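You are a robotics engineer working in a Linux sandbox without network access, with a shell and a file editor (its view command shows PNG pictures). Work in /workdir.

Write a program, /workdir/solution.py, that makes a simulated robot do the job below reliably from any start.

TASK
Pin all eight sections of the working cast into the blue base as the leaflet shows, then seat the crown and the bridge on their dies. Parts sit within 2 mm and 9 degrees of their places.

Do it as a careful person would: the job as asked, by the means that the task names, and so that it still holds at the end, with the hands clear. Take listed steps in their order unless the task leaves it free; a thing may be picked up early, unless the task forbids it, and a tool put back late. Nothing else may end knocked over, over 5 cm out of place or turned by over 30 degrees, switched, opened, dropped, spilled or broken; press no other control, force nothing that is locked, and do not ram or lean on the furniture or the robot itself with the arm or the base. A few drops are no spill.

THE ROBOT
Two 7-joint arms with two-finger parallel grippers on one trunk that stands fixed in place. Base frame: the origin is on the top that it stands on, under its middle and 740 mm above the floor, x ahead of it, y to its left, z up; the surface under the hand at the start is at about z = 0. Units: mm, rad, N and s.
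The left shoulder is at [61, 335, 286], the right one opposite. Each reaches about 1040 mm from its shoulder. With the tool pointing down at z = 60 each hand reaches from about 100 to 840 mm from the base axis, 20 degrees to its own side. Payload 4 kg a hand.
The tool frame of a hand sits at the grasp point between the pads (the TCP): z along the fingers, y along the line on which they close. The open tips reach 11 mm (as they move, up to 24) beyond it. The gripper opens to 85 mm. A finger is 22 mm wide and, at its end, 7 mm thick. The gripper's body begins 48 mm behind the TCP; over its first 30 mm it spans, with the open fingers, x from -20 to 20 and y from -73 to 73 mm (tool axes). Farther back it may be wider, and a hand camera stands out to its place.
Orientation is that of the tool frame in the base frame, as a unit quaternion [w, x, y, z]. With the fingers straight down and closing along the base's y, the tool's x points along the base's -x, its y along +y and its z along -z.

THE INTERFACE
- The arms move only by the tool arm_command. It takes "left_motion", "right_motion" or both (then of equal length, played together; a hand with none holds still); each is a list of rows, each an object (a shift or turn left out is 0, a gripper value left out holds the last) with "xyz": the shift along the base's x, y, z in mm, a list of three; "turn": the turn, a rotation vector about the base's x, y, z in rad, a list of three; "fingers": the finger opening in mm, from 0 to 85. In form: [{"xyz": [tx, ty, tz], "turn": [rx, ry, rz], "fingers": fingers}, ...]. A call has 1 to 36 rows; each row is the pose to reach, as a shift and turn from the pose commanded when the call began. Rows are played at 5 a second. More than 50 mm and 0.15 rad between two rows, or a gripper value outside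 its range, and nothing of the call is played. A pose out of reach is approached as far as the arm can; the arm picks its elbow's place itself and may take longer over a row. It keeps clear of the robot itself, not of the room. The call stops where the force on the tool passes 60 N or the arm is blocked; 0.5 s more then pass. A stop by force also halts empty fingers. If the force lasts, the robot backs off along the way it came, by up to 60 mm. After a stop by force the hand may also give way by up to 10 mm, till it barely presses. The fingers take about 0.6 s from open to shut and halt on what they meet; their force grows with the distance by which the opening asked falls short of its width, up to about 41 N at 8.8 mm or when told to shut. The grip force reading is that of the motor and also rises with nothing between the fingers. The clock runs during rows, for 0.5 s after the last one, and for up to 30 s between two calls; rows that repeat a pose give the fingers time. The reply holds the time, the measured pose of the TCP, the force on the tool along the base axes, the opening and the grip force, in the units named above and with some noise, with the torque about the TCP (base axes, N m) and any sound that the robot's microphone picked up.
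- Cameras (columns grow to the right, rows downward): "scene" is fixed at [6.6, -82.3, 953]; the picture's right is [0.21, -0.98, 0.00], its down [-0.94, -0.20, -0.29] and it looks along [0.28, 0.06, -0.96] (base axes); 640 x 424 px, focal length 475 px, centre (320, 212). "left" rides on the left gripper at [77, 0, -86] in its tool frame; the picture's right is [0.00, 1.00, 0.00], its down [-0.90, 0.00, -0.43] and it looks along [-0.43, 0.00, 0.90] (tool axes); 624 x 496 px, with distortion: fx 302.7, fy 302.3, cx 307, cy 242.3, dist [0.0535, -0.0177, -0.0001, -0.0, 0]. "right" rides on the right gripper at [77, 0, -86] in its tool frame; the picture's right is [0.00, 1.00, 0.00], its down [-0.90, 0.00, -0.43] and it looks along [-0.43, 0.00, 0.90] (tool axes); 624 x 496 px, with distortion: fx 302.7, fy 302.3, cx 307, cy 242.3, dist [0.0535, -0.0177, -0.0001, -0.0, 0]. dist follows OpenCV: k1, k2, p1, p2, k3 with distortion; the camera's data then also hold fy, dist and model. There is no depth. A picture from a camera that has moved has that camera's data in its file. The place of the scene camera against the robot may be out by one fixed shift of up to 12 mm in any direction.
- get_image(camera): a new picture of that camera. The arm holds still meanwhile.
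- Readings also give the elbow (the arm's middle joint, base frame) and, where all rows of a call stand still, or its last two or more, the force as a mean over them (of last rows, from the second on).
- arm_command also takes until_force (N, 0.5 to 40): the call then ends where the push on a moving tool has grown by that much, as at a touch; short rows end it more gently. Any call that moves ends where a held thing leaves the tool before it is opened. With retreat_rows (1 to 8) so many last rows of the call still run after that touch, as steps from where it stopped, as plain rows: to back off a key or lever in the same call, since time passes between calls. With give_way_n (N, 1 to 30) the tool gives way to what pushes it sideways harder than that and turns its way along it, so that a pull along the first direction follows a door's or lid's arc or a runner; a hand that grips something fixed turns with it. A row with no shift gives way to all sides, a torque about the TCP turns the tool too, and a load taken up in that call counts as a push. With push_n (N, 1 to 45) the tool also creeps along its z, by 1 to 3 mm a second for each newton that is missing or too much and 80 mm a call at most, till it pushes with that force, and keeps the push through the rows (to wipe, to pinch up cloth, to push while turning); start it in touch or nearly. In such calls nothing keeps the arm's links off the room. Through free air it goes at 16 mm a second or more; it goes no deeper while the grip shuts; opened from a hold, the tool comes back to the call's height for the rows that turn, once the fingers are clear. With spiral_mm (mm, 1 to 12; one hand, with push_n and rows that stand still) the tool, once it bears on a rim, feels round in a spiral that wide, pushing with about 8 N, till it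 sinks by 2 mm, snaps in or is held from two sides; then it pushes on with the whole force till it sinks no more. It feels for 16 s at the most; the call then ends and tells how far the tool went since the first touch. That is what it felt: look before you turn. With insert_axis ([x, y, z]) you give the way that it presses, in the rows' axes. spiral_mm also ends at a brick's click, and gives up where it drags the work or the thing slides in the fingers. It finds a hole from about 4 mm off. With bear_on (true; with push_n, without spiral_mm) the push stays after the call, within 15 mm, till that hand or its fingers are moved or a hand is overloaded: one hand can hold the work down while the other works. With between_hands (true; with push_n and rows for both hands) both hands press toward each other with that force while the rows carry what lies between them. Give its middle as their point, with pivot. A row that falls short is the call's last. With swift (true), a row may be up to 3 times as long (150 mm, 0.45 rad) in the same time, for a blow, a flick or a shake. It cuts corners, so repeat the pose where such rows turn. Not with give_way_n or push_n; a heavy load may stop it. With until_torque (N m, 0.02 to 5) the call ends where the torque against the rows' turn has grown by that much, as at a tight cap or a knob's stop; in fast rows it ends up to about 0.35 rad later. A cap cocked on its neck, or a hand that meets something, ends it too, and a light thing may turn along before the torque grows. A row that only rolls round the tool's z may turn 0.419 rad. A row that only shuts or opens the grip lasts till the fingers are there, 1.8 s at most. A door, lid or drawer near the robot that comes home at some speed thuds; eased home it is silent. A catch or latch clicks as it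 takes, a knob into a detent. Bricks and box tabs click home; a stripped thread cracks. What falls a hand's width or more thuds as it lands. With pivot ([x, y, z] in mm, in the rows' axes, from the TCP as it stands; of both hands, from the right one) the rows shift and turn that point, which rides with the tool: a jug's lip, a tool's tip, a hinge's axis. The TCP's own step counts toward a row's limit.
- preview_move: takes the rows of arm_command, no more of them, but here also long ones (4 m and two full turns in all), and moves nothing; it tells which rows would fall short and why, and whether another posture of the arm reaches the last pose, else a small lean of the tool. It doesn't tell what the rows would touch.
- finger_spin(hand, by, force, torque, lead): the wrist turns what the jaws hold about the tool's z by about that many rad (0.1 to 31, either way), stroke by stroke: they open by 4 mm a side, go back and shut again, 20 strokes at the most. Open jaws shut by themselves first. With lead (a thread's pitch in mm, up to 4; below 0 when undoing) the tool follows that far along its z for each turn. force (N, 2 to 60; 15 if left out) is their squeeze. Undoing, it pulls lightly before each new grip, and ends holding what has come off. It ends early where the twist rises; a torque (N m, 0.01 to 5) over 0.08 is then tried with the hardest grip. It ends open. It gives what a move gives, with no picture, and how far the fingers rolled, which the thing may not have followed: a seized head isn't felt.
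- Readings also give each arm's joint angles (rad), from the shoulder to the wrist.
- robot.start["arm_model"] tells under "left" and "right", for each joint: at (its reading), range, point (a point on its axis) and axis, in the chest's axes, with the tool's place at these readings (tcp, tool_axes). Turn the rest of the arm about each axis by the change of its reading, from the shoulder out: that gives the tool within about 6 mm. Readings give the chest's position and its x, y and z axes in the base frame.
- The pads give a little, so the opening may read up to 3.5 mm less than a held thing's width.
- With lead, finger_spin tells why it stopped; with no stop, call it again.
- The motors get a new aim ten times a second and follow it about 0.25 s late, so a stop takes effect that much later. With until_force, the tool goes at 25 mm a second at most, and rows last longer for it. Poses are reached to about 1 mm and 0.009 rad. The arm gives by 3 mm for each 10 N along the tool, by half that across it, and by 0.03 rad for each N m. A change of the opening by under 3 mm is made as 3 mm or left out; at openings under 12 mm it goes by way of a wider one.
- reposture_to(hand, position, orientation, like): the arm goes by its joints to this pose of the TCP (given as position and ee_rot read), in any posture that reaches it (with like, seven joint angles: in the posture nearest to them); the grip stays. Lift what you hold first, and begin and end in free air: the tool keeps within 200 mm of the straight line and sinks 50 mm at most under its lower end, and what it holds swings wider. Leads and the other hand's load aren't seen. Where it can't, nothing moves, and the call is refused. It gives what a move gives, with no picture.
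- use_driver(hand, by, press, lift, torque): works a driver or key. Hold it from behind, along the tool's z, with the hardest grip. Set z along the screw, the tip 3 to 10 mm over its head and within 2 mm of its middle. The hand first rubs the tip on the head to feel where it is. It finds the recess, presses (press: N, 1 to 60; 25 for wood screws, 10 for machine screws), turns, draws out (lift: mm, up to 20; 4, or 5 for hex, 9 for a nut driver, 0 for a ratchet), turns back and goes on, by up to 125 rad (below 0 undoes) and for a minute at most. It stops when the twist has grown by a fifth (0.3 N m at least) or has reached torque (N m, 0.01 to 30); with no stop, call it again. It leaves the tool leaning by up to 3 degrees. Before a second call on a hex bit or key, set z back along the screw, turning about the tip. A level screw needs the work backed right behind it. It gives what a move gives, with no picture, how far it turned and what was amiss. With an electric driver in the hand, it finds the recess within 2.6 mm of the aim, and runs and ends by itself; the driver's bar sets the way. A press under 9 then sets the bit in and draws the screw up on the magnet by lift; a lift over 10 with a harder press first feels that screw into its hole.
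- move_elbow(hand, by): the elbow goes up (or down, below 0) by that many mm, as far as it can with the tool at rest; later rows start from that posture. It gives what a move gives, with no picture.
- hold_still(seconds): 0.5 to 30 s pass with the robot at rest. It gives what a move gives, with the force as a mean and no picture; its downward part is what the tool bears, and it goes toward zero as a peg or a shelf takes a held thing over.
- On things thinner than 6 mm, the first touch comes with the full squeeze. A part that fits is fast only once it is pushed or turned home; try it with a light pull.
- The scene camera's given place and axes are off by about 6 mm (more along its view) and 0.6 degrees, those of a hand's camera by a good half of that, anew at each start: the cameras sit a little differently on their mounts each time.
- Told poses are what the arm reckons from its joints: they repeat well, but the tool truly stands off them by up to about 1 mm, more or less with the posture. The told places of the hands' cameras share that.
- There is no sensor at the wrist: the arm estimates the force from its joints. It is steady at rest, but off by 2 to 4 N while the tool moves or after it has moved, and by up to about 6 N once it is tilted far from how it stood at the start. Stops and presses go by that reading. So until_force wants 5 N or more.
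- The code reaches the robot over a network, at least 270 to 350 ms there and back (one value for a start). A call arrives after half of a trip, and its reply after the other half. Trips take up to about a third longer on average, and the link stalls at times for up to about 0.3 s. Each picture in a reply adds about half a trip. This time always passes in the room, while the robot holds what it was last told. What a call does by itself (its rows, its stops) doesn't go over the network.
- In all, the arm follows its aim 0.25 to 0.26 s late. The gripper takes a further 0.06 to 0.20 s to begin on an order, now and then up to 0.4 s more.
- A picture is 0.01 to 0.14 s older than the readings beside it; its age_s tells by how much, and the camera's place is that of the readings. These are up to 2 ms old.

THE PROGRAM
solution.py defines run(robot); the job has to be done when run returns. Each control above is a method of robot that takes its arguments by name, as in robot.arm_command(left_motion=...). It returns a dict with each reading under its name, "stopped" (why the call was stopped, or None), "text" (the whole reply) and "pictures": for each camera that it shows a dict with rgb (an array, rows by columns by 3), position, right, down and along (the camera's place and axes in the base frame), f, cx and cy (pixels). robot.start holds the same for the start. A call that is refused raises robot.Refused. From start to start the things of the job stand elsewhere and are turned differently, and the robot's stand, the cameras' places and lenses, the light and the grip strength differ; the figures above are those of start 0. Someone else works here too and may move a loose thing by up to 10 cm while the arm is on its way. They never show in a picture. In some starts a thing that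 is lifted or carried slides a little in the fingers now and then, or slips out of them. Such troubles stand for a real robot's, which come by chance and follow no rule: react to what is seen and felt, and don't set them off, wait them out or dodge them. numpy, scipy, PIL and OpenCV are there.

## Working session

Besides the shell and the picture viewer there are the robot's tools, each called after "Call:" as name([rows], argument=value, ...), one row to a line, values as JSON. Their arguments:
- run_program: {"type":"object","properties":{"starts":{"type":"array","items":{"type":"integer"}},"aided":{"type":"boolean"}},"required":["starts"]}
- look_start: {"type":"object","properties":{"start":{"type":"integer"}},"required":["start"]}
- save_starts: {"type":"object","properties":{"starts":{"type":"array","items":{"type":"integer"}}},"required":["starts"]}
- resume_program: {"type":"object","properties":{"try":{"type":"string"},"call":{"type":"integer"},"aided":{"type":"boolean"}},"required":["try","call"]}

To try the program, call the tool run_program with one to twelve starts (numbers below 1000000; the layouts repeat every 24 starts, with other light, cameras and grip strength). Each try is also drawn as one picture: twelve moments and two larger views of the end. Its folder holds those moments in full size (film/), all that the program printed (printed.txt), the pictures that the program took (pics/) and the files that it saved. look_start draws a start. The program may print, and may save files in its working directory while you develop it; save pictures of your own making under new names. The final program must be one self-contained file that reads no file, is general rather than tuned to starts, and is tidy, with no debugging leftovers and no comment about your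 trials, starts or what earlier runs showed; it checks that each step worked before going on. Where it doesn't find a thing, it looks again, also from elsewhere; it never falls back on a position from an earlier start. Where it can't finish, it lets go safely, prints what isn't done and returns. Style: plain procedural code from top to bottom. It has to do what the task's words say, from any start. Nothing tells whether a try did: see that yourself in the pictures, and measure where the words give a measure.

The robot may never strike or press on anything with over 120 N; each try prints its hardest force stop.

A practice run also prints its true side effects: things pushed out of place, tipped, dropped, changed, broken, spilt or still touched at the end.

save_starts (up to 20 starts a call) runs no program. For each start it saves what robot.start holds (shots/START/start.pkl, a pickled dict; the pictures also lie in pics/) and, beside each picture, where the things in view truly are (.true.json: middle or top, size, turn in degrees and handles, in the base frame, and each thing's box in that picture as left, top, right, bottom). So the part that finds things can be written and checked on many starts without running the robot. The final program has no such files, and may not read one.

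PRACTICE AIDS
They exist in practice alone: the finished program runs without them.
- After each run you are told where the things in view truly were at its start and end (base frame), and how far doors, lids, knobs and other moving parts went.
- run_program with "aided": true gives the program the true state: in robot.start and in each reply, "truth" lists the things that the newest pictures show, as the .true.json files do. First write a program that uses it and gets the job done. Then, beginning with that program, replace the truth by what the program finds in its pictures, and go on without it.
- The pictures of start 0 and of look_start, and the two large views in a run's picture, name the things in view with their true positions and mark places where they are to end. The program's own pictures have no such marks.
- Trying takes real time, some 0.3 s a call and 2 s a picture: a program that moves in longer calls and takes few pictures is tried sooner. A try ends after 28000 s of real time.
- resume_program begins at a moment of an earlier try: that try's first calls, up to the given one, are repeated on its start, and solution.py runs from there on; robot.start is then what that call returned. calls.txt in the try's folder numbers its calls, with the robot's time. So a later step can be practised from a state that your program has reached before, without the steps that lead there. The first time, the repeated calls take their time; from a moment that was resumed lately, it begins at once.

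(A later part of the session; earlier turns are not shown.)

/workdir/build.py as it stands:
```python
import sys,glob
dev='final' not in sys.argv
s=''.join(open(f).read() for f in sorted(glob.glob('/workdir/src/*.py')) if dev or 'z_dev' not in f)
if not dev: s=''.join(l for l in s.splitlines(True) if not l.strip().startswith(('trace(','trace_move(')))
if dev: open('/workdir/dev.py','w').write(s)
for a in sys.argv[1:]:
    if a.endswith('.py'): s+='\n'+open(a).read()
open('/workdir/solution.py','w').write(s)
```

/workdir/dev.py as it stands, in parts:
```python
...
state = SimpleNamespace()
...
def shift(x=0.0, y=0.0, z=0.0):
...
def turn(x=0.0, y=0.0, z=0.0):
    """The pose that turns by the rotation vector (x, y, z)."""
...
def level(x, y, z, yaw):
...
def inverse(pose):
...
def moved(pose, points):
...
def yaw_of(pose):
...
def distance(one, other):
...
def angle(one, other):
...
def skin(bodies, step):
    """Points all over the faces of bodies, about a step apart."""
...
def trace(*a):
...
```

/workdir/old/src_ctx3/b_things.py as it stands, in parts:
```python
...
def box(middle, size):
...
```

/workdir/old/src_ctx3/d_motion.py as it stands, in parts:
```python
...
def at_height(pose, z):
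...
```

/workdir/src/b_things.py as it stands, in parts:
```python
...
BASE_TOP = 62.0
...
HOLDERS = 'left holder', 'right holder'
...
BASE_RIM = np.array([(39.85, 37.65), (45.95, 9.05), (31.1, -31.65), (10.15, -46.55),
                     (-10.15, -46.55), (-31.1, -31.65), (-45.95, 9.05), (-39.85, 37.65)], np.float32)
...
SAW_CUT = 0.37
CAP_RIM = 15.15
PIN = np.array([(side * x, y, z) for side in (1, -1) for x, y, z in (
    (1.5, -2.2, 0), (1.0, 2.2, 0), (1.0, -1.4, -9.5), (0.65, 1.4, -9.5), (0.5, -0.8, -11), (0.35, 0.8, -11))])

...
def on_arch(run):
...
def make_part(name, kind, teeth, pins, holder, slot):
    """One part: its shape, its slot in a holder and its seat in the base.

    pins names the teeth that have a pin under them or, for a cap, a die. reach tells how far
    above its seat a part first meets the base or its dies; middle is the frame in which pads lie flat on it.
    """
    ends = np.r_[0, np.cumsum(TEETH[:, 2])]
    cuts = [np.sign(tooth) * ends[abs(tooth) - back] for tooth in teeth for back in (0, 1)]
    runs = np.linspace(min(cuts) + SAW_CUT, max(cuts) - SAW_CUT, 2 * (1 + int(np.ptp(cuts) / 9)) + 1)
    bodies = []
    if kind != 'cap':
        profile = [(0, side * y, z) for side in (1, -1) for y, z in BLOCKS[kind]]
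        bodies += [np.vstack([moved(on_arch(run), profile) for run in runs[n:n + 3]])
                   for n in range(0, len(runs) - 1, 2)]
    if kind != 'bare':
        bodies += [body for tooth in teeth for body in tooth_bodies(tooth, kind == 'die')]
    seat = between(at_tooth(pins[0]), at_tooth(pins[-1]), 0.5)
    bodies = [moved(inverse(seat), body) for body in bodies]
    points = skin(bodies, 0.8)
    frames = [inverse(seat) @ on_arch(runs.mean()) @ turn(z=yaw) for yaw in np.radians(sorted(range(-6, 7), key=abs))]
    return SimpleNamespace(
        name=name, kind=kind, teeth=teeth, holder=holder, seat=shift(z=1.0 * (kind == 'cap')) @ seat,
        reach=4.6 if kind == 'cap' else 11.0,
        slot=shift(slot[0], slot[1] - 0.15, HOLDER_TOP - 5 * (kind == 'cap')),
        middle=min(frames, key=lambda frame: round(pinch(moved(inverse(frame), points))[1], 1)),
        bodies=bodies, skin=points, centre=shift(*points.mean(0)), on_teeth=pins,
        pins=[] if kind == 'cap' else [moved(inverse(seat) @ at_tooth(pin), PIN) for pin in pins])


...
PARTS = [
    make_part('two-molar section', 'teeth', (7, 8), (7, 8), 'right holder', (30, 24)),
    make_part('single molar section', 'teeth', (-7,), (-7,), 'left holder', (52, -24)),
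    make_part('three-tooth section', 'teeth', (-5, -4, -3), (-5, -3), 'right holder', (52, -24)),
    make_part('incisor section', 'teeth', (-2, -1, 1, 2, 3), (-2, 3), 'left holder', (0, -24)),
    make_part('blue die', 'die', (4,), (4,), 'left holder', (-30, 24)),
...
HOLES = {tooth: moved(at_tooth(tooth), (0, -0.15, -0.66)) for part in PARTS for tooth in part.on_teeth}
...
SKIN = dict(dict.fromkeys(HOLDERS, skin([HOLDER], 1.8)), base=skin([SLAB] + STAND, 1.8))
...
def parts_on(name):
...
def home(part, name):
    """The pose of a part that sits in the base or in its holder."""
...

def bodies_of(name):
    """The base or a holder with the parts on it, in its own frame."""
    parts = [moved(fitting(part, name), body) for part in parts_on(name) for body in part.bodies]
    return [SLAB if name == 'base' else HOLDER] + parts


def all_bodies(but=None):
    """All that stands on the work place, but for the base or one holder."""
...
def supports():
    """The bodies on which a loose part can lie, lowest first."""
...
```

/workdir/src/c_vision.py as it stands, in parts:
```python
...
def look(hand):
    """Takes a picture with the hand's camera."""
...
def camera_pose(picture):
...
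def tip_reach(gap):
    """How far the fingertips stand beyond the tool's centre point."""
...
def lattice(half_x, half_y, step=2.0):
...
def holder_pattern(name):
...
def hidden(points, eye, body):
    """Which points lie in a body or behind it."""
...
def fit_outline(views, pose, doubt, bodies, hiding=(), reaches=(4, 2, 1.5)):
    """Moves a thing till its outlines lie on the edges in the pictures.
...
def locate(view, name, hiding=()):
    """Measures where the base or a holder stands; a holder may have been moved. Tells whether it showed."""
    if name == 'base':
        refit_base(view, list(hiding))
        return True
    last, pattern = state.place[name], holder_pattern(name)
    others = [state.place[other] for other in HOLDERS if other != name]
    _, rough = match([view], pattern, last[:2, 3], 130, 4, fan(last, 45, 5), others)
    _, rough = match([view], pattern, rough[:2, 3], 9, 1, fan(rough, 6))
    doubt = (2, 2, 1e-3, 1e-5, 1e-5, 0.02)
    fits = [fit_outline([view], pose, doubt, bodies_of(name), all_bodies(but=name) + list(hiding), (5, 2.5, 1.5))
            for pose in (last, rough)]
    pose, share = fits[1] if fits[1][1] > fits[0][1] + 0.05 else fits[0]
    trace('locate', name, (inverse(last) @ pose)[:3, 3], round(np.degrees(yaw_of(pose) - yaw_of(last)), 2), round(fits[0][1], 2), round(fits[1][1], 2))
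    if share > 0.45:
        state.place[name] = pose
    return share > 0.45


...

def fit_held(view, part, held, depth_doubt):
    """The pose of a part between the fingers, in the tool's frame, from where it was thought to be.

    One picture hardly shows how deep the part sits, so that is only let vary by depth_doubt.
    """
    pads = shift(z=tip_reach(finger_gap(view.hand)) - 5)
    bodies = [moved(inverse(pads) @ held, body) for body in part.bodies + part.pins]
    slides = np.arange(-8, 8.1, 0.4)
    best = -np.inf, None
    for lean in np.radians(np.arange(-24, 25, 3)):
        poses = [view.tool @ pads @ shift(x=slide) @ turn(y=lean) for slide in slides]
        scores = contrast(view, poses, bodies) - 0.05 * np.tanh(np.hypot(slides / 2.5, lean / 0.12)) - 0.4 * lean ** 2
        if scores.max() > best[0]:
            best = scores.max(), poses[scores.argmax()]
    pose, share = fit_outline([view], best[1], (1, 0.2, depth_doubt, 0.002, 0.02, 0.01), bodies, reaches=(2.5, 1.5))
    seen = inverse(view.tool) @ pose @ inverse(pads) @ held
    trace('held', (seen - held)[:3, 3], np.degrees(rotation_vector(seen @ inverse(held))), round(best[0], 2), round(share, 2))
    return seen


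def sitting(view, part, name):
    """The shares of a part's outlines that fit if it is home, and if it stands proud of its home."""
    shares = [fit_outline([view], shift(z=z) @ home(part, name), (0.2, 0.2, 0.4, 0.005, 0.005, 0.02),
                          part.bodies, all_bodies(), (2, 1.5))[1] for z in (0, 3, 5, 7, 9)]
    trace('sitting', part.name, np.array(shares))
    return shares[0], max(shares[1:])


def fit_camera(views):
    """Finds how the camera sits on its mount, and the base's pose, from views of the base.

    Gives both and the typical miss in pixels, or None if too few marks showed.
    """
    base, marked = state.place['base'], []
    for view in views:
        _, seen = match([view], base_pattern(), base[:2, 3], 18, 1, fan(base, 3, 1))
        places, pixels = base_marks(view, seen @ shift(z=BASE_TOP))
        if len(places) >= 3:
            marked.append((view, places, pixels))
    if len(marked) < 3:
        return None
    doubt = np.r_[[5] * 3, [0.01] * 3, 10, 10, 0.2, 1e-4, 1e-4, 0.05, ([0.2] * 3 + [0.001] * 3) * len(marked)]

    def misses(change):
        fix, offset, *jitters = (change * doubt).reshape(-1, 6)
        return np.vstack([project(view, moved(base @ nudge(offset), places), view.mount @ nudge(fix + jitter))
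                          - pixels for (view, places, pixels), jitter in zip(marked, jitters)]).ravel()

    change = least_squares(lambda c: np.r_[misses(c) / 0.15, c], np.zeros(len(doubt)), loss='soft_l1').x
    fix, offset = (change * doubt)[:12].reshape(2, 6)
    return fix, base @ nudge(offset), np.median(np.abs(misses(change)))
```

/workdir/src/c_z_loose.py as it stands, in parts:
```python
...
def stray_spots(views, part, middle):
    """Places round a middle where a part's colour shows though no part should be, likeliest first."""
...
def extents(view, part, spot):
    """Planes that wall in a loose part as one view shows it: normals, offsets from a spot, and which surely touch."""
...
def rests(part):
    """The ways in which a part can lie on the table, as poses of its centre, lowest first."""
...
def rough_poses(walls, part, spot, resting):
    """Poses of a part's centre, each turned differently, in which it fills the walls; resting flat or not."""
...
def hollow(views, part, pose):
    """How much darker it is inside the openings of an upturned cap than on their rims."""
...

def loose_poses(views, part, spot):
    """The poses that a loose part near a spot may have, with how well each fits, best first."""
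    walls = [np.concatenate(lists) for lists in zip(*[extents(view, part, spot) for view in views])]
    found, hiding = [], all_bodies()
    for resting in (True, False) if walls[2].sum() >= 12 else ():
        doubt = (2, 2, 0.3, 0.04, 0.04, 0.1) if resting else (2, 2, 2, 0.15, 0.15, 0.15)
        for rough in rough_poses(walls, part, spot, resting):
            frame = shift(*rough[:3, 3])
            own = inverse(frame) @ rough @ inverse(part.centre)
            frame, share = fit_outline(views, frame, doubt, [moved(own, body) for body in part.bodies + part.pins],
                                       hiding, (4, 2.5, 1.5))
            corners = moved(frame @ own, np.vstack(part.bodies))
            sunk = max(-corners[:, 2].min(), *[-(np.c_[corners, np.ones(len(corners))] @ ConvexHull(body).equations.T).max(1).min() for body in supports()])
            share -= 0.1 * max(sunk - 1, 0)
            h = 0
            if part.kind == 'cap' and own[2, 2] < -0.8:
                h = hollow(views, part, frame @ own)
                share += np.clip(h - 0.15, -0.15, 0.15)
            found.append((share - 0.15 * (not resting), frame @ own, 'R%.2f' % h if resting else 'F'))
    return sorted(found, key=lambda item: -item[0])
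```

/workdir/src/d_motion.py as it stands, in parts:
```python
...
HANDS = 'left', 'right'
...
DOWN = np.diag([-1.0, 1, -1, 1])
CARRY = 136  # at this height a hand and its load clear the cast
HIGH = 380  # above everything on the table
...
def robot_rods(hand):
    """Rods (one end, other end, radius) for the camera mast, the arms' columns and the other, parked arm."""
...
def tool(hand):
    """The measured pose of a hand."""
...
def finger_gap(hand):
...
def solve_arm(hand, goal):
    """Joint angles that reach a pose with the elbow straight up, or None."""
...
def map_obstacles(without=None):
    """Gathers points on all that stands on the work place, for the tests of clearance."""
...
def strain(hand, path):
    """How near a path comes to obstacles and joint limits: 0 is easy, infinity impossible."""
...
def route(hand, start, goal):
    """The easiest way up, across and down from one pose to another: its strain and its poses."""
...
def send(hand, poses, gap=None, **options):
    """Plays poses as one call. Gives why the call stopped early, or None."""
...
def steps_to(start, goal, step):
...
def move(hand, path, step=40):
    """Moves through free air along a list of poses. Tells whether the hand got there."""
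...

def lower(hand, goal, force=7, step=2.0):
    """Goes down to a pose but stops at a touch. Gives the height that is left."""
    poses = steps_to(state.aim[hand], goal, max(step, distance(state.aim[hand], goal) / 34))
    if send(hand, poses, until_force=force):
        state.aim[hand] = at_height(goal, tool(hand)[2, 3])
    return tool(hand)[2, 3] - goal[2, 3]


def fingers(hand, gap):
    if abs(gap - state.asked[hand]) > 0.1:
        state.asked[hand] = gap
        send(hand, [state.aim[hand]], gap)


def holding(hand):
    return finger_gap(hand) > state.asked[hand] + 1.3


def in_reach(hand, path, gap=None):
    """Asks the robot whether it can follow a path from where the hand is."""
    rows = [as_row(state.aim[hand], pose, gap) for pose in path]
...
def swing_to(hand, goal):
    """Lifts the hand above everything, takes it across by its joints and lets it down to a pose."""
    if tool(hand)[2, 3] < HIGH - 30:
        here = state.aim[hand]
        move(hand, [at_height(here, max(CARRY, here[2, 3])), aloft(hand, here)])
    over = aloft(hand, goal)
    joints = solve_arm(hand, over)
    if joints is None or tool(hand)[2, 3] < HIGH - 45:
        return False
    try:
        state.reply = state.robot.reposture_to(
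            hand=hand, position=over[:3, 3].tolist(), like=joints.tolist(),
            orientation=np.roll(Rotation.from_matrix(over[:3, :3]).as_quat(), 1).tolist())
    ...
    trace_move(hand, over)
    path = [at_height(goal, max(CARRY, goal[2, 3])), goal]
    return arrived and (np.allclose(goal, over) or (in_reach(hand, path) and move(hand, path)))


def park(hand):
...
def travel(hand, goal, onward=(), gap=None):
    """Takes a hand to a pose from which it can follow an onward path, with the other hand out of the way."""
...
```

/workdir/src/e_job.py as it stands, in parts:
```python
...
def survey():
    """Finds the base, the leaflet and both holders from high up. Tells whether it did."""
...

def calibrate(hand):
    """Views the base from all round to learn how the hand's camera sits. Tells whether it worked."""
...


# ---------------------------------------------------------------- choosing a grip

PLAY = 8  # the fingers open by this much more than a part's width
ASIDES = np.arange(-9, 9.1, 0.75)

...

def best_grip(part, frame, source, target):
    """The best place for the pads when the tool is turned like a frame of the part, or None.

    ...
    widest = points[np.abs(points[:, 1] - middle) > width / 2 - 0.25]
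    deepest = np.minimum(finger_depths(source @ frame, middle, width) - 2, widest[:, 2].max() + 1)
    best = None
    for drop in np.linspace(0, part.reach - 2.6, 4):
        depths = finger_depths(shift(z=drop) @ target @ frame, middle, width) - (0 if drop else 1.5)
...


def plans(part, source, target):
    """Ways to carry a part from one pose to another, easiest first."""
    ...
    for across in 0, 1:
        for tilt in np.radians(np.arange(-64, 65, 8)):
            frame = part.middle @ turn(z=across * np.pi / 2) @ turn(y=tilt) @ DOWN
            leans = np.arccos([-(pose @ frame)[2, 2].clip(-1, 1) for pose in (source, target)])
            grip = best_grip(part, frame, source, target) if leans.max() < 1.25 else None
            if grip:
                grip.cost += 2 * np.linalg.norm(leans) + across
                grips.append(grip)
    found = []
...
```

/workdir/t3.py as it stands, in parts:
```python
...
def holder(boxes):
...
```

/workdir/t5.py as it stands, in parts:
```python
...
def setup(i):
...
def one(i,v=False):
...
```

```bash
cd /workdir && python - <<'E'
# ---- things
p='src/b_things.py'; s=open(p).read()
s=s.replace("""    frames = [inverse(seat) @ on_arch(runs.mean()) @ turn(z=yaw) for yaw in np.radians(sorted(range(-6, 7), key=abs))]
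""","""    waist = inverse(seat) @ on_arch(runs.mean()) @ shift(z=18.4 if kind == 'cap' else 4.7)
    frames = [waist @ turn(z=yaw) for yaw in SWIVELS]
""")
s=s.replace("CAP_RIM = 15.15\n","CAP_RIM = 15.15\nSWIVELS = np.radians(sorted(range(-10, 11), key=abs))\n")
s=s.replace('''def bodies_of(name):''','''def centre_of(part, pose):
    return (pose @ part.centre)[:3, 3]


def bodies_of(name):''')
open(p,'w').write(s)

# ---- vision
p='src/c_vision.py'; s=open(p).read()
s=s.replace("last, pattern = state.place[name], holder_pattern(name)","last, pattern = at_height(state.place[name], 0), holder_pattern(name)")
s=s.replace("    doubt = (2, 2, 1e-3, 1e-5, 1e-5, 0.02)\n","    doubt = (2, 2, 1.5 * (1.001 - view.tool[2, 2] ** 2), 1e-5, 1e-5, 0.02)  # a slanting view mixes up height and place\n")
s=s.replace("def fit_held(view, part, held, depth_doubt):","def fit_held(view, part, held):")
s=s.replace("    One picture hardly shows how deep the part sits, so that is only let vary by depth_doubt.\n","    One picture hardly shows how deep the part sits, so that is left as it was. The less square\n    the grip, the more the part may have turned.\n")
s=s.replace("""    pose, share = fit_outline([view], best[1], (1, 0.2, depth_doubt, 0.002, 0.02, 0.01), bodies, reaches=(2.5, 1.5))
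""","""    askew = 0.06 * (1 - abs(held[1, 1] * held[2, 2]))
    doubt = (1, 0.2 + 5 * askew, 0.05, 0.002 + askew, 0.02, 0.01 + askew)
    pose, share = fit_outline([view], best[1], doubt, bodies, reaches=(2.5, 1.5))
""")
a=s.index("def sitting("); b=s.index("def fit_camera")
s=s[:a]+'''def sitting(views, part, name):
    """How much better a part's outlines fit if it is home than if it stands proud or is missing."""
    hiding = all_bodies()
    shares = [fit_outline(views, shift(z=z) @ home(part, name), (0.2, 0.2, 0.3, 0.005, 0.005, 0.02),
                          part.bodies, hiding, (2, 1.5))[1] for z in (0, 3, 5, 7, 9)]
    trace('sitting', part.name, len(views), np.array(shares))
    return shares[0] - max(0.33, *shares[1:])


'''+s[b:]
open(p,'w').write(s)

p='src/c_z_loose.py'; s=open(p).read()
s=s[:s.index('def loose_poses')]+'''def sunk(part, pose):
    """How deep a part in this pose would reach into the table or what stands on it."""
    corners = moved(pose, np.vstack(part.bodies))
    planes = [ConvexHull(body).equations for body in supports()] + [np.array([(0, 0, 1, 0)])]
    return max(-(corners @ faces[:, :3].T + faces[:, 3]).max(1).min() for faces in planes)


def fit_loose(views, part, pose, doubt, reaches=(4, 2.5, 1.5)):
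    """Like fit_outline for a loose part, with the doubt given along and about the room's axes."""
    frame = shift(*centre_of(part, pose))
    own = inverse(frame) @ pose
    frame, share = fit_outline(views, frame, doubt, [moved(own, body) for body in part.bodies + part.pins],
                               all_bodies(), reaches)
    return frame @ own, share


def loose_pose(views, part, spot):
    """The likeliest pose of a loose part near a spot, or None. A pose that has proved wrong counts less."""
    walls = [np.concatenate(lists) for lists in zip(*[extents(view, part, spot) for view in views])]
    best = 0.3, None
    for resting in (True, False) if walls and walls[2].sum() >= 12 else ():
        doubt = (2, 2, 0.3, 0.04, 0.04, 0.1) if resting else (2, 2, 2, 0.15, 0.15, 0.15)
        for rough in rough_poses(walls, part, spot, resting):
            pose, score = fit_loose(views, part, rough @ inverse(part.centre), doubt)
            score -= 0.12 * (not resting) + 0.1 * max(sunk(part, pose) - 1, 0)
            if state.misfit is not None and angle(pose, state.misfit) < 0.5:
                score -= 0.1
            if part.kind == 'cap' and pose[2, 2] < -0.8:
                score += np.clip(hollow(views, part, pose) - 0.15, -0.15, 0.15)
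            best = max(best, (score, pose), key=lambda item: item[0])
    trace('LOOSE', round(best[0], 2), best[1] is not None and (centre_of(part, best[1]).round(1), round(np.degrees(np.arccos(best[1][2, 2]))), round(np.degrees(yaw_of(best[1])))))
    return best[1]
'''
open(p,'w').write(s)

# ---- motion
p='src/d_motion.py'; s=open(p).read()
a=s.index("def lower("); b=s.index("def fingers(")
s=s[:a]+'''def lower(hand, goal, force=7, step=2.0):
    """Goes straight on to a pose but stops at a touch. Gives the length of the way that is left."""
    start = state.aim[hand]
    length = distance(start, goal)
    stopped = send(hand, steps_to(start, goal, max(step, length / 34)), until_force=force)
    way = (goal - start)[:3, 3] / length
    left = (goal - tool(hand))[:3, 3] @ way
    if stopped:
        state.aim[hand] = shift(*-left * way) @ goal
    return left


'''+s[b:]
s=s.replace('''def holding(hand):
    return finger_gap(hand) > state.asked[hand] + 1.3
''','''def holding(hand):
    """Whether a part is between the fingers. A grip that has gone slack is first tightened."""
    if finger_gap(hand) < state.asked[hand] + 1.3:
        fingers(hand, max(state.asked[hand] - 3.4, 0))
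    return finger_gap(hand) > state.asked[hand] + 1.3
''')
s=s.replace('''    path = [at_height(goal, max(CARRY, goal[2, 3])), goal]
    return arrived and (np.allclose(goal, over) or (in_reach(hand, path) and move(hand, path)))
''','''    if not arrived or np.allclose(goal, over):
        return arrived
    path = route(hand, over, goal)[1] if goal[2, 3] < HIGH else [goal]
    return bool(path) and in_reach(hand, path) and move(hand, path)
''')
open(p,'w').write(s)

# ---- survey and plans
p='src/e_job.py'; s=open(p).read()
a=s.index("def calibrate("); b=s.index("# ---------------------------------------------------------------- choosing")
s=s[:a]+'''def stands(hand, point, count, rise=0):
    """Poses, well apart, from which the hand's camera has a clear view of a point."""
    poses = []
    for back, up in (0, 74), (0, 120), (70, 120), (0, 170), (140, 170):
        for yaw in np.radians(np.arange(0, 360, 30)) if len(poses) <= count else ():
            pose = level(*point[:2], max(point[2] + up + rise, up + 40), yaw) @ shift(x=-back) @ DOWN
            eye = (pose @ state.mount[hand])[:3, 3]
            if strain(hand, [pose]) < 0.7 and not any(hidden(point[None] + (0, 0, 1), eye, body)[0] for body in supports()):
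                poses.append(pose)
    poses.sort(key=lambda pose: solve_arm(hand, pose)[6])
    return [poses[round(n)] for n in np.linspace(0, len(poses) - 1, min(count, len(poses)))]


def views_from(hand, poses):
    views = []
    for pose in poses:
        if travel(hand, shift(z=max(CARRY - pose[2, 3], 0)) @ pose):
            fingers(hand, 85)
            if move(hand, [pose]):
                views.append(look(hand))
    return views


def calibrate(hand):
    """Views the base from all round to learn how the hand's camera sits. Tells whether it worked."""
    for rise in 0, 45, 90:
        if hand not in state.camera_fix:
            poses = stands(hand, state.place['base'][:3, 3], 4, rise)
            result = fit_camera(views_from(hand, [shift(z=110) @ pose for pose in poses[:1]] + poses))
            trace('calibration', hand, result and (result[0], result[1][:3, 3], np.degrees(yaw_of(result[1])), result[2]))
            if result and result[2] < 0.25:
                state.camera_fix[hand], state.place['base'] = result[:2]
    return hand in state.camera_fix


def views_round(point, rise=0):
    """Pictures of a point from three sides, taken with the busy hand if it can."""
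    map_obstacles()
    views = []
    for hand in sorted(HANDS, key=lambda hand: hand != state.busy):
        poses = stands(hand, point, 3, rise)
        if len(views) < 2 and poses and calibrate(hand):
            views += views_from(hand, poses)
            state.busy = hand
    return views


'''+s[b:]
s=s.replace("ASIDES = np.arange(-9, 9.1, 0.75)","ASIDES = np.arange(-13.5, 13.6, 0.75)")
s=s.replace("def best_grip(part, frame, source, target):","def best_grip(part, frame, source, target, may_drop):")
s=s.replace("widest[:, 2].max() + 1)","widest[:, 2].max() + 1 + (part.kind == 'cap'))")
s=s.replace("for drop in np.linspace(0, part.reach - 2.6, 4):","for drop in np.linspace(0, part.reach - 2.6, 4 if may_drop else 1):")
s=s.replace('''def plans(part, source, target):''','''def flush(part, grip, width):
    """A grip turned about the part's upright so that both pads lie flat on what is between them."""
    x, _, z = moved(inverse(grip), part.skin).T
    inside = part.skin[(np.abs(x) < 11) & (z < tip_reach(width))]
    trials = [shift(*inside.mean(0)) @ turn(z=yaw) @ shift(*-inside.mean(0)) @ grip for yaw in SWIVELS]
    grip = min(trials, key=lambda trial: round(np.ptp(moved(inverse(trial), inside)[:, 1]), 1))
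    across = moved(inverse(grip), inside)[:, 1]
    return grip @ shift(y=(across.min() + across.max()) / 2), np.ptp(across)


def plans(part, source, target, may_drop=True):''')
s=s.replace("np.arange(-64, 65, 8)","np.arange(-176, 177, 8)").replace("best_grip(part, frame, source, target) if","best_grip(part, frame, source, target, may_drop) if")
s=s.replace('''                grip.cost += 2 * np.linalg.norm(leans) + across
''','''                if not across:
                    grip.grip, grip.width = flush(part, grip.grip, grip.width)
                grip.cost += 2 * np.linalg.norm(leans) + across
''')
open(p,'w').write(s)
E
cat > src/f_job.py <<'E'


# ---------------------------------------------------------------- moving one part

def sight(hand, name):
    """Measures where the base or a holder stands; if it doesn't show, looks again from higher up."""
    pose = state.aim[hand]
    if locate(look(hand), name):
        return True
    higher = shift(z=120) @ pose
    shown = in_reach(hand, [higher]) and move(hand, [higher]) and locate(look(hand), name)
    return move(hand, [pose]) and shown


def grasp(part, plan, source):
    """Comes down on a part, looking as it goes, and grips it. Gives its pose in the tool's frame, or None."""
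    hand, origin = plan.hand, state.where[part.name]
    for gap, back in (70, 36), (plan.width + PLAY, 0):
        fingers(hand, gap)
        if origin:
            shown, seen = sight(hand, origin), home(part, origin)
        else:
            seen, share = fit_loose([look(hand)], part, source, (1, 1, 0.6, 0.01, 0.01, 0.02))
            trace('refit', (seen - source)[:3, 3], round(share, 2))
            shown, seen = back == 0 or share > 0.25, seen if share > 0.4 else source
        if not shown or distance(source, seen) > 15:
            return None
        source = seen
        fingers(hand, plan.width + PLAY)
        before = source @ plan.grip @ shift(z=-36)
        move(hand, [at_height(before, state.aim[hand][2, 3] - 5) if back else before @ shift(z=5)])
        if lower(hand, source @ plan.grip @ shift(z=-back), step=5) > 1.5:
            move(hand, [before @ shift(z=-15)], step=15)
            return None
    state.where[part.name], state.last = None, centre_of(part, source)
    fingers(hand, plan.width + 2)
    fingers(hand, plan.width - 3.4)
    if not holding(hand):
        let_go(hand, plan.width)
        return None
    held = inverse(plan.grip)
    held[[0, 2], 3] = (inverse(tool(hand)) @ source)[[0, 2], 3]
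    return held


def let_go(hand, width):
    """Opens the fingers gently and draws them back."""
    fingers(hand, width + 1.5)
    fingers(hand, width + 6)
    move(hand, [state.aim[hand] @ shift(z=-40)], step=15)


def carry(hand, goal):
    """Takes a held part to a pose. Tells whether it got there, still held."""
    for _ in range(3):
        here = state.aim[hand]
        over_it = distance(here, at_height(goal, here[2, 3])) < 3 and angle(here, goal) < 0.15
        path = [goal] if over_it else route(hand, here, goal)[1]
        arrived = bool(path) and move(hand, path)
        if not holding(hand):
            return False
        if arrived:
            return True
    return False


def show_held(part, hand, held, name):
    """Takes a picture of a held part, if the arm allows with the bare middle of the base behind it."""
    pose = state.aim[hand]
    eye, middle = (pose @ state.mount[hand])[:3, 3], centre_of(part, pose @ held)
    behind = eye + (middle - eye) * (eye[2] - BASE_TOP) / (eye[2] - middle[2])
    step = (state.place['base'][:3, 3] - behind) * (1, 1, 0)
    for share in (1, 0.5) if name == 'base' and np.linalg.norm(step) < 90 else ():
        goal = shift(*share * step) @ pose
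        if np.isfinite(strain(hand, [goal])) and in_reach(hand, [goal, pose]):
            move(hand, [goal])
            break
    return look(hand)


def free_step(part, hand, held):
    """The shift that sets a held part down on a bare spot of the base, or None."""
    base, pose = state.place['base'], state.aim[hand]
    points = moved(pose @ held, np.vstack(part.bodies + part.pins))
    feet = points[points[:, 2] < points[:, 2].min() + 1.5]
    tips = moved(pose, box((0, 0, tip_reach(finger_gap(hand))), (22, finger_gap(hand) + 16, 0)))
    standing = KDTree(np.vstack([moved(home(other, 'base'), other.skin)[:, :2] for other in parts_on('base')]
                                + [base[:2, 3] + (200, 0)]))
    holes = KDTree(moved(base, list(HOLES.values()))[:, :2])
    best = 1.5, None
    for spot in lattice(24, 30, 3):
        step = moved(base, (*spot, 0)) - (*feet[:, :2].mean(0), feet[:, 2].min())
        room = min(standing.query((np.vstack([points, tips]) + step)[:, :2])[0].min(),
                   holes.query((feet + step)[:, :2])[0].min() - 3,
                   *[cv2.pointPolygonTest(BASE_RIM, tuple(foot[:2]), True) for foot in moved(inverse(base), feet + step)])
        if room > best[0]:
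            best = room, shift(*step)
    return best[1]


def feel_depth(part, hand, held):
    """Touches the base with a held part to learn how deep it sits, which pictures don't tell well."""
    pose, step = state.aim[hand], free_step(part, hand, held)
    ray = centre_of(part, pose @ held) - (pose @ state.mount[hand])[:3, 3]
    if step is None or ray[2] > -0.5 * np.linalg.norm(ray):
        return held
    over = at_height(step @ pose, pose[2, 3])
    if not in_reach(hand, [over, step @ pose]) or not move(hand, [over]):
        return held
    felt = [lower(hand, shift(z=-5) @ step @ pose, step=1) - 5]
    while len(felt) < 4 and (len(felt) < 2 or abs(felt[-1] - felt[-2]) > 0.7):
        move(hand, [shift(z=5) @ state.aim[hand]])
        felt.append(lower(hand, shift(z=-5) @ step @ pose, step=0.7) - 5)
    trace('felt', np.round(felt, 1))
    move(hand, [over, pose])
    return inverse(pose) @ shift(*-ray * felt[-1] / ray[2]) @ pose @ held if -4 < felt[-1] < 12 else held


def insert(part, hand, held, name):
    """Puts a held part into the base or into its holder and lets go. Tells whether it did."""
    beside = [np.sign(other.teeth[0] - part.teeth[0]) for other in parts_on('base')
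              if name == 'base' and np.abs(np.subtract.outer(other.teeth, part.teeth)).min() == 1]
    away = -0.45 * sum(beside)
    for count, aside in enumerate([(away, 0), (away + 0.6, 0), (away - 0.6, 0), (0, 0),
                                   (1.4, 0), (-1.4, 0), (0, 1.3), (0, -1.3)]):
        if not carry(hand, shift(z=44) @ home(part, name) @ inverse(held)):
            return False
        view = show_held(part, hand, held, name)
        if not holding(hand):
            return False
        seen = fit_held(view, part, held)
        locate(view, name, [moved(view.tool @ seen, body) for body in part.bodies])
        slid = np.linalg.norm(centre_of(part, seen) - centre_of(part, held))
        if name == 'base' and (slid > 0.9 or count == 2):
            seen = fit_held(view, part, feel_depth(part, hand, seen))
        held = seen
        move(hand, [at_height(home(part, name) @ inverse(held), state.aim[hand][2, 3]),
                    shift(z=30) @ home(part, name) @ inverse(held)])
        view = look(hand)
        if not locate(view, name, [moved(view.tool @ held, body) for body in part.bodies]):
            sight(hand, name)
        goal = home(part, name) @ shift(*aside) @ inverse(held)
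        if distance(goal, at_height(state.aim[hand], goal[2, 3])) > 10:
            continue
        move(hand, [shift(z=part.reach + 16) @ goal])
        left = lower(hand, shift(z=-2) @ goal, step=1) - 2
        trace('LEFT', part.name, np.round(aside, 2), round(left, 1), moved(inverse(goal @ held), (tool(hand) @ held)[:3, 3]))
        if left < part.reach - 1.6 and holding(hand):
            let_go(hand, finger_gap(hand))
            return True
        move(hand, [shift(z=44) @ goal], step=15)
    return False


def check_seat(part, hand, name):
    """Looks whether a part that was just let go is home; in doubt, from several sides."""
    fingers(hand, 70)
    view = look(hand)
    locate(view, name)
    state.last = centre_of(part, home(part, name))
    if sitting([view], part, name) > 0.08 or sitting([view] + views_round(state.last), part, name) > 0:
        state.where[part.name] = name
    else:
        state.misfit = home(part, name)
        trace('NOT SEATED')


def set_down(part, hand, held, pose):
    """Lays a held part down in a pose or, if the arm can't get there, on what lies under the hand."""
    goal = pose @ inverse(held)
    if not carry(hand, shift(z=30) @ goal):
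        goal = at_height(state.aim[hand], goal[2, 3])
    if holding(hand):
        lower(hand, shift(z=-4) @ goal, step=1.5)
        state.last = centre_of(part, tool(hand) @ held)
        let_go(hand, finger_gap(hand))


def approach(plan, source, onward):
    """Takes a plan's hand over the part, if the robot can go on from there to grip it and along a path."""
    start = source @ plan.grip
    before = start @ shift(z=-36)
    trace('plan', round(plan.cost, 2), plan.hand, plan.grip[:3, 2], plan.grip[:3, 3], round(plan.width, 1), plan.drop)
    if calibrate(plan.hand) and travel(plan.hand, shift(z=64) @ before, [before, start] + onward, plan.width + PLAY):
        state.busy = plan.hand
        return True
    return False


def transfer(part, source, name, target=None):
    """Takes a part to the base, to its holder or, with no name, to a pose on the table.

    Tells whether there was a way to try. Whatever happens, the hand ends empty.
    """
    origin = state.where[part.name]
    ways = plans(part, source, home(part, name) if name else target, may_drop=bool(name))[:8]
    skip = min(state.misses // 2, len(ways) - 1)
    plan = next((plan for plan in ways[skip:] + ways[:skip] if approach(plan, source, plan.path)), None)
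    held = plan and grasp(part, plan, source)
    if held is None:
        state.misses += 1
        return plan is not None
    hand, lifted = plan.hand, shift(z=16 if source[2, 2] > 0.8 else 4) @ state.aim[plan.hand]
    move(hand, [lifted] if origin else [lifted, lifted @ shift(z=-25)], step=8)
    state.misfit = None
    for goal in (name, origin) if name else ():
        if goal and holding(hand) and insert(part, hand, held, goal):
            check_seat(part, hand, goal)
            return True
    if holding(hand):
        state.misfit = source if name else None
        set_down(part, hand, held, source if name else target)
    else:
        state.last = tool(hand)[:3, 3] * (1, 1, 0)
        trace('LOST', state.last)
    return True


# ---------------------------------------------------------------- when a part is hard to reach, or has fallen

HARD = 3.6  # a plan that costs more needs a steeply slanting hand or passes close by something
HAUL = 40


def effort(part, source, target, may_drop=True):
    return min([plan.cost for plan in plans(part, source, target, may_drop)[:1]] + [np.inf])


def elbow_room(points):
    """How far points on the table lie from the robot's mast and columns, and from the leaflet."""
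    feet = np.array([one[:2] for one, _, _ in robot_rods('left')[:1] + robot_rods('left')[2:]])
    radii = np.array([radius for _, _, radius in robot_rods('left')[:1] + robot_rods('left')[2:]])
    x, y, _ = moved(inverse(state.place['leaflet']), points).T
    off_robot = np.linalg.norm(points[:, None, :2] - feet, axis=2) - radii
    return np.minimum(off_robot.min(1), np.maximum(-y, np.abs(x) - 210))


def trouble(name, pose):
    """How hard it would be to fetch each part of a holder if it stood in this pose."""
    place, state.place[name] = state.place[name], pose
    costs = [min(effort(part, home(part, name), home(part, 'base')), 8)
             + max(0, 3 - elbow_room(home(part, name)[None, :3, 3])[0] / 30) for part in parts_on(name)]
    state.place[name] = place
    return np.array(costs)


def haul(name):
    """Slides a holder a little, by a part that stands in it, to bring its parts into reach. Tells whether it did."""
    if name in state.hauled:
        return False
    state.hauled.append(name)
    others = KDTree(np.vstack([moved(state.place[other], SKIN[other]) for other in SKIN if other != name]))
    steps = [shift(HAUL * np.cos(way), HAUL * np.sin(way)) for way in np.radians(range(0, 360, 30))]
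    rims = [moved(step @ state.place[name], SKIN[name]) for step in steps]
    steps = [step for step, rim in zip(steps, rims) if min(others.query(rim)[0].min(), elbow_room(rim).min()) > 10]
    steps.sort(key=lambda step: np.sum(trouble(name, step @ state.place[name]) ** 2))
    for part in sorted(parts_on(name), key=lambda part: -len(part.pins)) if steps else ():
        source = home(part, name)
        for plan in plans(part, source, source, may_drop=False)[:4]:
            hand, end = plan.hand, steps[0] @ source @ plan.grip
            trace('HAUL', name, steps[0][:2, 3], part.name)
            if np.isfinite(strain(hand, [end])) and approach(plan, source, [end]):
                gripped = grasp(part, plan, source) is not None
                if gripped:
                    move(hand, [steps[0] @ state.aim[hand]], step=4)
                    let_go(hand, finger_gap(hand))
                    state.place[name] = steps[0] @ state.place[name]
                state.where[part.name] = name
                move(hand, [shift(z=50) @ state.aim[hand]])
                return sight(hand, name) and gripped
    return False


def find(part):
    """Searches for a part, first round where it last was. Gives its pose, or None."""
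    for middle in [state.last] + [state.place[name][:3, 3] for name in SKIN]:
        spots = stray_spots(views_round(middle, rise=170), part, middle)
        for spot in spots + [centre_of(part, home(part, 'base'))]:
            views = views_round(spot)
            for name in part.holder, 'base':
                if np.hypot(*(centre_of(part, home(part, name)) - spot)[:2]) < 15 and sitting(views, part, name) > 0:
                    state.where[part.name] = name
                    return home(part, name)
            pose = loose_pose(views, part, spot)
            if pose is not None:
                state.last = centre_of(part, pose)
                return pose
    return None


def free_spots():
    """A few places on the table with room all round."""
    flat = lattice(160, 460, 20) + (280, 0)
    points = np.c_[flat, np.zeros(len(flat))]
    room = np.minimum(state.obstacles.query(points)[0], elbow_room(points) - 60).clip(max=90)
    score, spots = room - 0.1 * np.linalg.norm(points - state.place['base'][:3, 3], axis=1), []
    while len(spots) < 3:
        spots.append(points[score.argmax()])
        score[np.linalg.norm(points - spots[-1], axis=1) < 120] = -np.inf
    return spots


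def relay(part, source):
    """Lays a part on a free spot, turned so that it can be taken on from there. Tells whether it tried."""
    ways = rests(part)
    ways = [pose @ inverse(part.centre) for pose in ways[:6] if pose[2, 3] < 1.7 * ways[0][2, 3]]
    ways.sort(key=lambda pose: -pose[2, :3] @ source[2, :3])
    for spot in free_spots():
        for lying in ways:
            options = []
            for yaw in np.radians(range(0, 360, 45)):
                target = level(*spot, yaw) @ lying
                cost = effort(part, source, target, may_drop=False)
                if np.isfinite(cost):
                    options.append((cost + effort(part, target, home(part, part.holder)), target))
            for cost, target in sorted(options, key=lambda option: option[0])[:3]:
                trace('RELAY', round(cost, 2), spot, target[2, :3])
                if np.isfinite(cost) and transfer(part, source, None, target):
                    return True
    return False


# ---------------------------------------------------------------- the job

def fit_in(part):
    """Brings a part to its seat in the base from wherever it is. Tells whether it ends there."""
    state.misses, state.misfit = 0, None
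    for _ in range(10):
        origin = state.where[part.name]
        source = home(part, origin) if origin else find(part)
        origin = state.where[part.name]
        if origin == 'base' or source is None:
            break
        # A part that lies on its side is first stood up in its holder.
        names = ['base'] if origin else ['base', part.holder] if source[2, 2] > 0.8 else [part.holder, 'base']
        if not (any(transfer(part, source, name) for name in names) or (origin and haul(origin)) or relay(part, source)):
            break
    return state.where[part.name] == 'base'


def begin(robot):
    state.robot, state.reply = robot, robot.start
    state.model, state.chest = robot.start['arm_model'], robot.start['chest position']
    state.aim = {hand: tool(hand) for hand in HANDS}
    state.asked = {hand: 85 for hand in HANDS}
    state.mount = {hand: inverse(tool(hand)) @ camera_pose(robot.start['pictures'][hand]) for hand in HANDS}
    state.where = {part.name: part.holder for part in PARTS}
    state.camera_fix, state.busy, state.hauled = {}, None, []


def prepare():
    """Readies the cameras of the hands that will be needed, and brings cramped holders into reach."""
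    needed = []
    for part in PARTS:
        for plan in plans(part, home(part, part.holder), home(part, 'base'))[:1]:
            state.busy = plan.hand
            needed.append(plan.hand)
    map_obstacles()
    for hand in reversed(dict.fromkeys(needed)):
        calibrate(hand)
        state.busy = hand
    for name in HOLDERS:
        if trouble(name, state.place[name]).max() > HARD:
            haul(name)


def run(robot):
    begin(robot)
    if not survey():
        print('Not done: the base, the holders and the leaflet were not all found.')
        return
    prepare()
    for part in PARTS:
        trace('=====', part.name)
        fit_in(part)
    trace('=====', 'end')
    views = views_round(state.place['base'][:3, 3])
    for part in parts_on('base'):
        state.where[part.name] = None
        trace('final', round(sitting(views, part, 'base'), 2))
        state.where[part.name] = 'base'
    park(state.busy)
    print('not done', [part.name for part in PARTS if state.where[part.name] != 'base'])
E
python build.py && cat > t23.py <<'E'
from t5 import *
def hard(i):
    setup(i); state.hauled=[]; s=f'{i:2d}'
    for name in HOLDERS:
        c=trouble(name,state.place[name]); s+=f' {name[0]} {c.round(1)} {[round(elbow_room(home(p,name)[None,:3,3])[0]) for p in parts_on(name)]}'
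    return s
if __name__=='__main__':
    import multiprocessing as mp
    one(6,True)
    print('\n'.join(mp.Pool(2).map(hard,range(24),1)))
E
time OMP_NUM_THREADS=1 python t23.py
```

```text
two-molar section [0.18 0.03 3.46] 14.7 0.0 1.88
single molar section [-0.02  0.02  1.98] 14.6 0.0 1.07
three-tooth section [ 0.22 -0.41  7.35] 15.4 0.0 3.79
incisor section [ 0.38 -4.41  1.98] 19.2 0.0 3.16
blue die [8.36 0.09 1.98] 14.7 0.0 1.8
toothless section [1.54 0.06 4.92] 14.7 5.6 2.46
green die [0.02 0.12 4.15] 14.8 5.6 2.45
red die [-1.52  0.12  4.12] 14.8 5.6 2.48
bridge [ 1.68 -0.26 15.88] 12.0 0.0 2.58
crown [ 2.23 -0.   15.88] 11.7 1.3 2.34
 0 l [1.7 3.3 2.2 1.9 2.7] [179, 173, 141, 136, 151] r [1.4 2.2 2.  1.9 3.2] [97, 141, 146, 105, 155]
 1 l [1.7 3.5 3.4 4.2 3.2] [123, 93, 127, 75, 138] r [1.4 2.3 2.8 1.9 3.2] [127, 86, 79, 133, 98]
 2 l [2.1 3.3 2.2 1.9 2.7] [103, 146, 145, 136, 121] r [2.4 3.5 3.4 2.4 5.2] [134, 112, 83, 120, 69]
 3 l [1.7 3.3 2.3 2.4 2.7] [125, 136, 86, 128, 108] r [3.4 9.3 6.9 3.7 7.5] [84, 52, 29, 76, 33]
 4 l [2.1 3.3 2.2 1.9 2.7] [85, 109, 112, 107, 137] r [2.1 3.3 2.  2.8 3.6] [68, 84, 123, 113, 161]
 5 l [3.3 3.3 2.2 1.9 2.7] [70, 101, 104, 109, 122] r [1.9 3.3 2.6 1.9 3.7] [168, 163, 117, 124, 74]
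 6 l [1.7 3.3 2.2 1.9 2.7] [171, 183, 162, 148, 164] r [2.  5.7 2.6 1.9 3.2] [87, 47, 97, 140, 129]
 7 l [1.7 3.3 2.2 2.7 2.7] [116, 114, 110, 71, 142] r [2.  2.7 2.  2.2 3.2] [73, 115, 127, 88, 140]
 8 l [1.7 3.3 2.2 1.9 2.7] [169, 173, 142, 145, 128] r [2.5 3.2 2.5 2.8 3.2] [106, 110, 118, 78, 111]
 9 l [1.7 3.3 2.2 1.9 2.7] [106, 127, 168, 160, 158] r [2.8 5.6 5.4 2.4 7.1] [80, 107, 69, 92, 44]
10 l [1.7 3.3 2.2 1.9 2.7] [138, 161, 131, 183, 104] r [2.7 3.5 3.  3.  4.3] [53, 85, 110, 82, 95]
11 l [1.7 3.3 2.2 1.9 2.7] [124, 144, 96, 103, 98] r [1.5 3.  2.6 3.  4. ] [188, 216, 165, 128, 115]
12 l [1.7 3.3 3.4 2.  3. ] [133, 110, 54, 87, 80] r [1.4 2.9 2.3 1.9 3.2] [171, 199, 150, 133, 98]
13 l [1.7 3.3 2.2 1.9 2.7] [184, 163, 107, 142, 131] r [1.9 3.7 3.  2.7 3.6] [91, 137, 117, 95, 98]
14 l [1.7 3.3 2.2 1.9 2.7] [155, 160, 115, 165, 109] r [1.7 7.3 3.3 1.9 3.2] [86, 33, 68, 119, 112]
15 l [1.7 3.3 2.2 1.9 2.7] [131, 131, 168, 117, 163] r [3.  2.6 3.  3.3 3.6] [51, 101, 98, 48, 95]
16 l [6.3 4.5 2.2 1.9 2.7] [40, 77, 131, 122, 92] r [2.6 3.2 2.1 1.9 3.2] [56, 83, 112, 90, 142]
17 l [1.8 3.3 2.2 1.9 2.7] [87, 99, 156, 130, 137] r [ 2.4 10.2  4.4  1.9  3.2] [77, 25, 62, 109, 107]
18 l [2.3 4.3 2.5 3.8 4.7] [87, 92, 93, 111, 41] r [1.4 2.2 2.  1.9 3.2] [183, 149, 185, 145, 169]
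19 l [1.7 3.3 2.2 1.9 2.7] [102, 135, 184, 177, 155] r [1.4 3.5 2.3 3.  3.2] [127, 78, 86, 142, 110]
20 l [1.7 4.3 3.2 3.1 4.1] [103, 114, 73, 125, 61] r [1.4 2.2 2.  1.9 3.2] [170, 125, 124, 178, 141]
21 l [1.7 3.7 2.2 1.9 2.7] [96, 86, 138, 101, 136] r [2.3 3.3 2.6 3.1 3.2] [80, 128, 111, 55, 89]
22 l [2.2 4.3 3.  2.2 3.1] [126, 134, 77, 106, 109] r [1.4 2.2 2.  1.9 3.2] [153, 104, 113, 168, 139]
23 l [1.8 3.3 2.2 1.9 2.7] [88, 113, 95, 100, 140] r [1.4 2.6 2.  1.9 3.2] [157, 210, 195, 141, 181]
real	2m27.513s
user	4m37.249s
sys	0m0.215s
```

```bash
cd /workdir && sed -i 's/^HARD = 3.6/HARD = 4.3/' src/f_job.py && python build.py && cat > t23.py <<'E'
from t5 import *
def hard(a):
    i,name=a; setup(i); state.busy='left'; t=time.time()
    others = KDTree(np.vstack([moved(state.place[other], SKIN[other]) for other in SKIN if other != name]))
    steps = [shift(HAUL * np.cos(way), HAUL * np.sin(way)) for way in np.radians(range(0, 360, 30))]
    rims = [moved(step @ state.place[name], SKIN[name]) for step in steps]
    steps = [step for step, rim in zip(steps, rims) if min(others.query(rim)[0].min(), elbow_room(rim).min()) > 10]
    R=sorted([(np.sum((c:=trouble(name,s@state.place[name]))**2),s[:2,3].round(),c.round(1)) for s in steps],key=lambda r:r[0])
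    p=parts_on(name)[0]; w=plans(p,home(p,name),home(p,name),False)
    return f'{i} {name[0]} {len(steps)} '+' '.join(f'{r[1]}{r[2]}' for r in R[:2])+f' handle {w[0].cost:.1f} {time.time()-t:.0f}s'
if __name__=='__main__':
    import multiprocessing as mp
    print('\n'.join(mp.Pool(2).map(hard,[(i,'right holder') for i in (1,2,3,6,9,14,17)]+[(16,'left holder')],1)))
E
time OMP_NUM_THREADS=1 python t23.py
```

```text
1 r 12 [35. 20.][0.8 2.2 1.4 1.9 2.6] [40.  0.][0.8 2.2 1.4 1.9 2.6] handle 0.8 67s
2 r 12 [20. 35.][1.6 2.6 1.9 1.5 2.6] [35. 20.][1.8 2.7 2.  2.  2.6] handle 1.8 75s
3 r 6 [40.  0.][2.6 8.2 3.9 2.5 4.5] [35. 20.][2.1 8.7 3.7 2.3 4.4] handle 1.9 47s
6 r 6 [20. 35.][0.8 2.5 1.4 1.7 2.6] [ 0. 40.][0.8 2.8 1.4 1.3 2.6] handle 1.3 32s
9 r 8 [35. 20.][3.1 2.8 2.  2.8 4.2] [40.  0.][3.1 3.2 2.4 3.1 3.6] handle 1.8 47s
14 r 5 [35. 20.][0.8 3.  1.4 1.5 2.6] [40.  0.][1.2 2.8 1.4 1.7 2.6] handle 1.0 25s
17 r 3 [40.  0.][1.2 4.5 1.4 2.  2.6] [ 35. -20.][0.8 5.5 2.3 2.  2.6] handle 1.4 15s
16 l 3 [-20.  35.][3.2 2.7 1.6 1.3 2.1] [-35.  20.][5.  3.3 1.6 1.3 2.1] handle 3.9 15s
real	2m50.345s
user	5m21.854s
sys	0m0.223s
```

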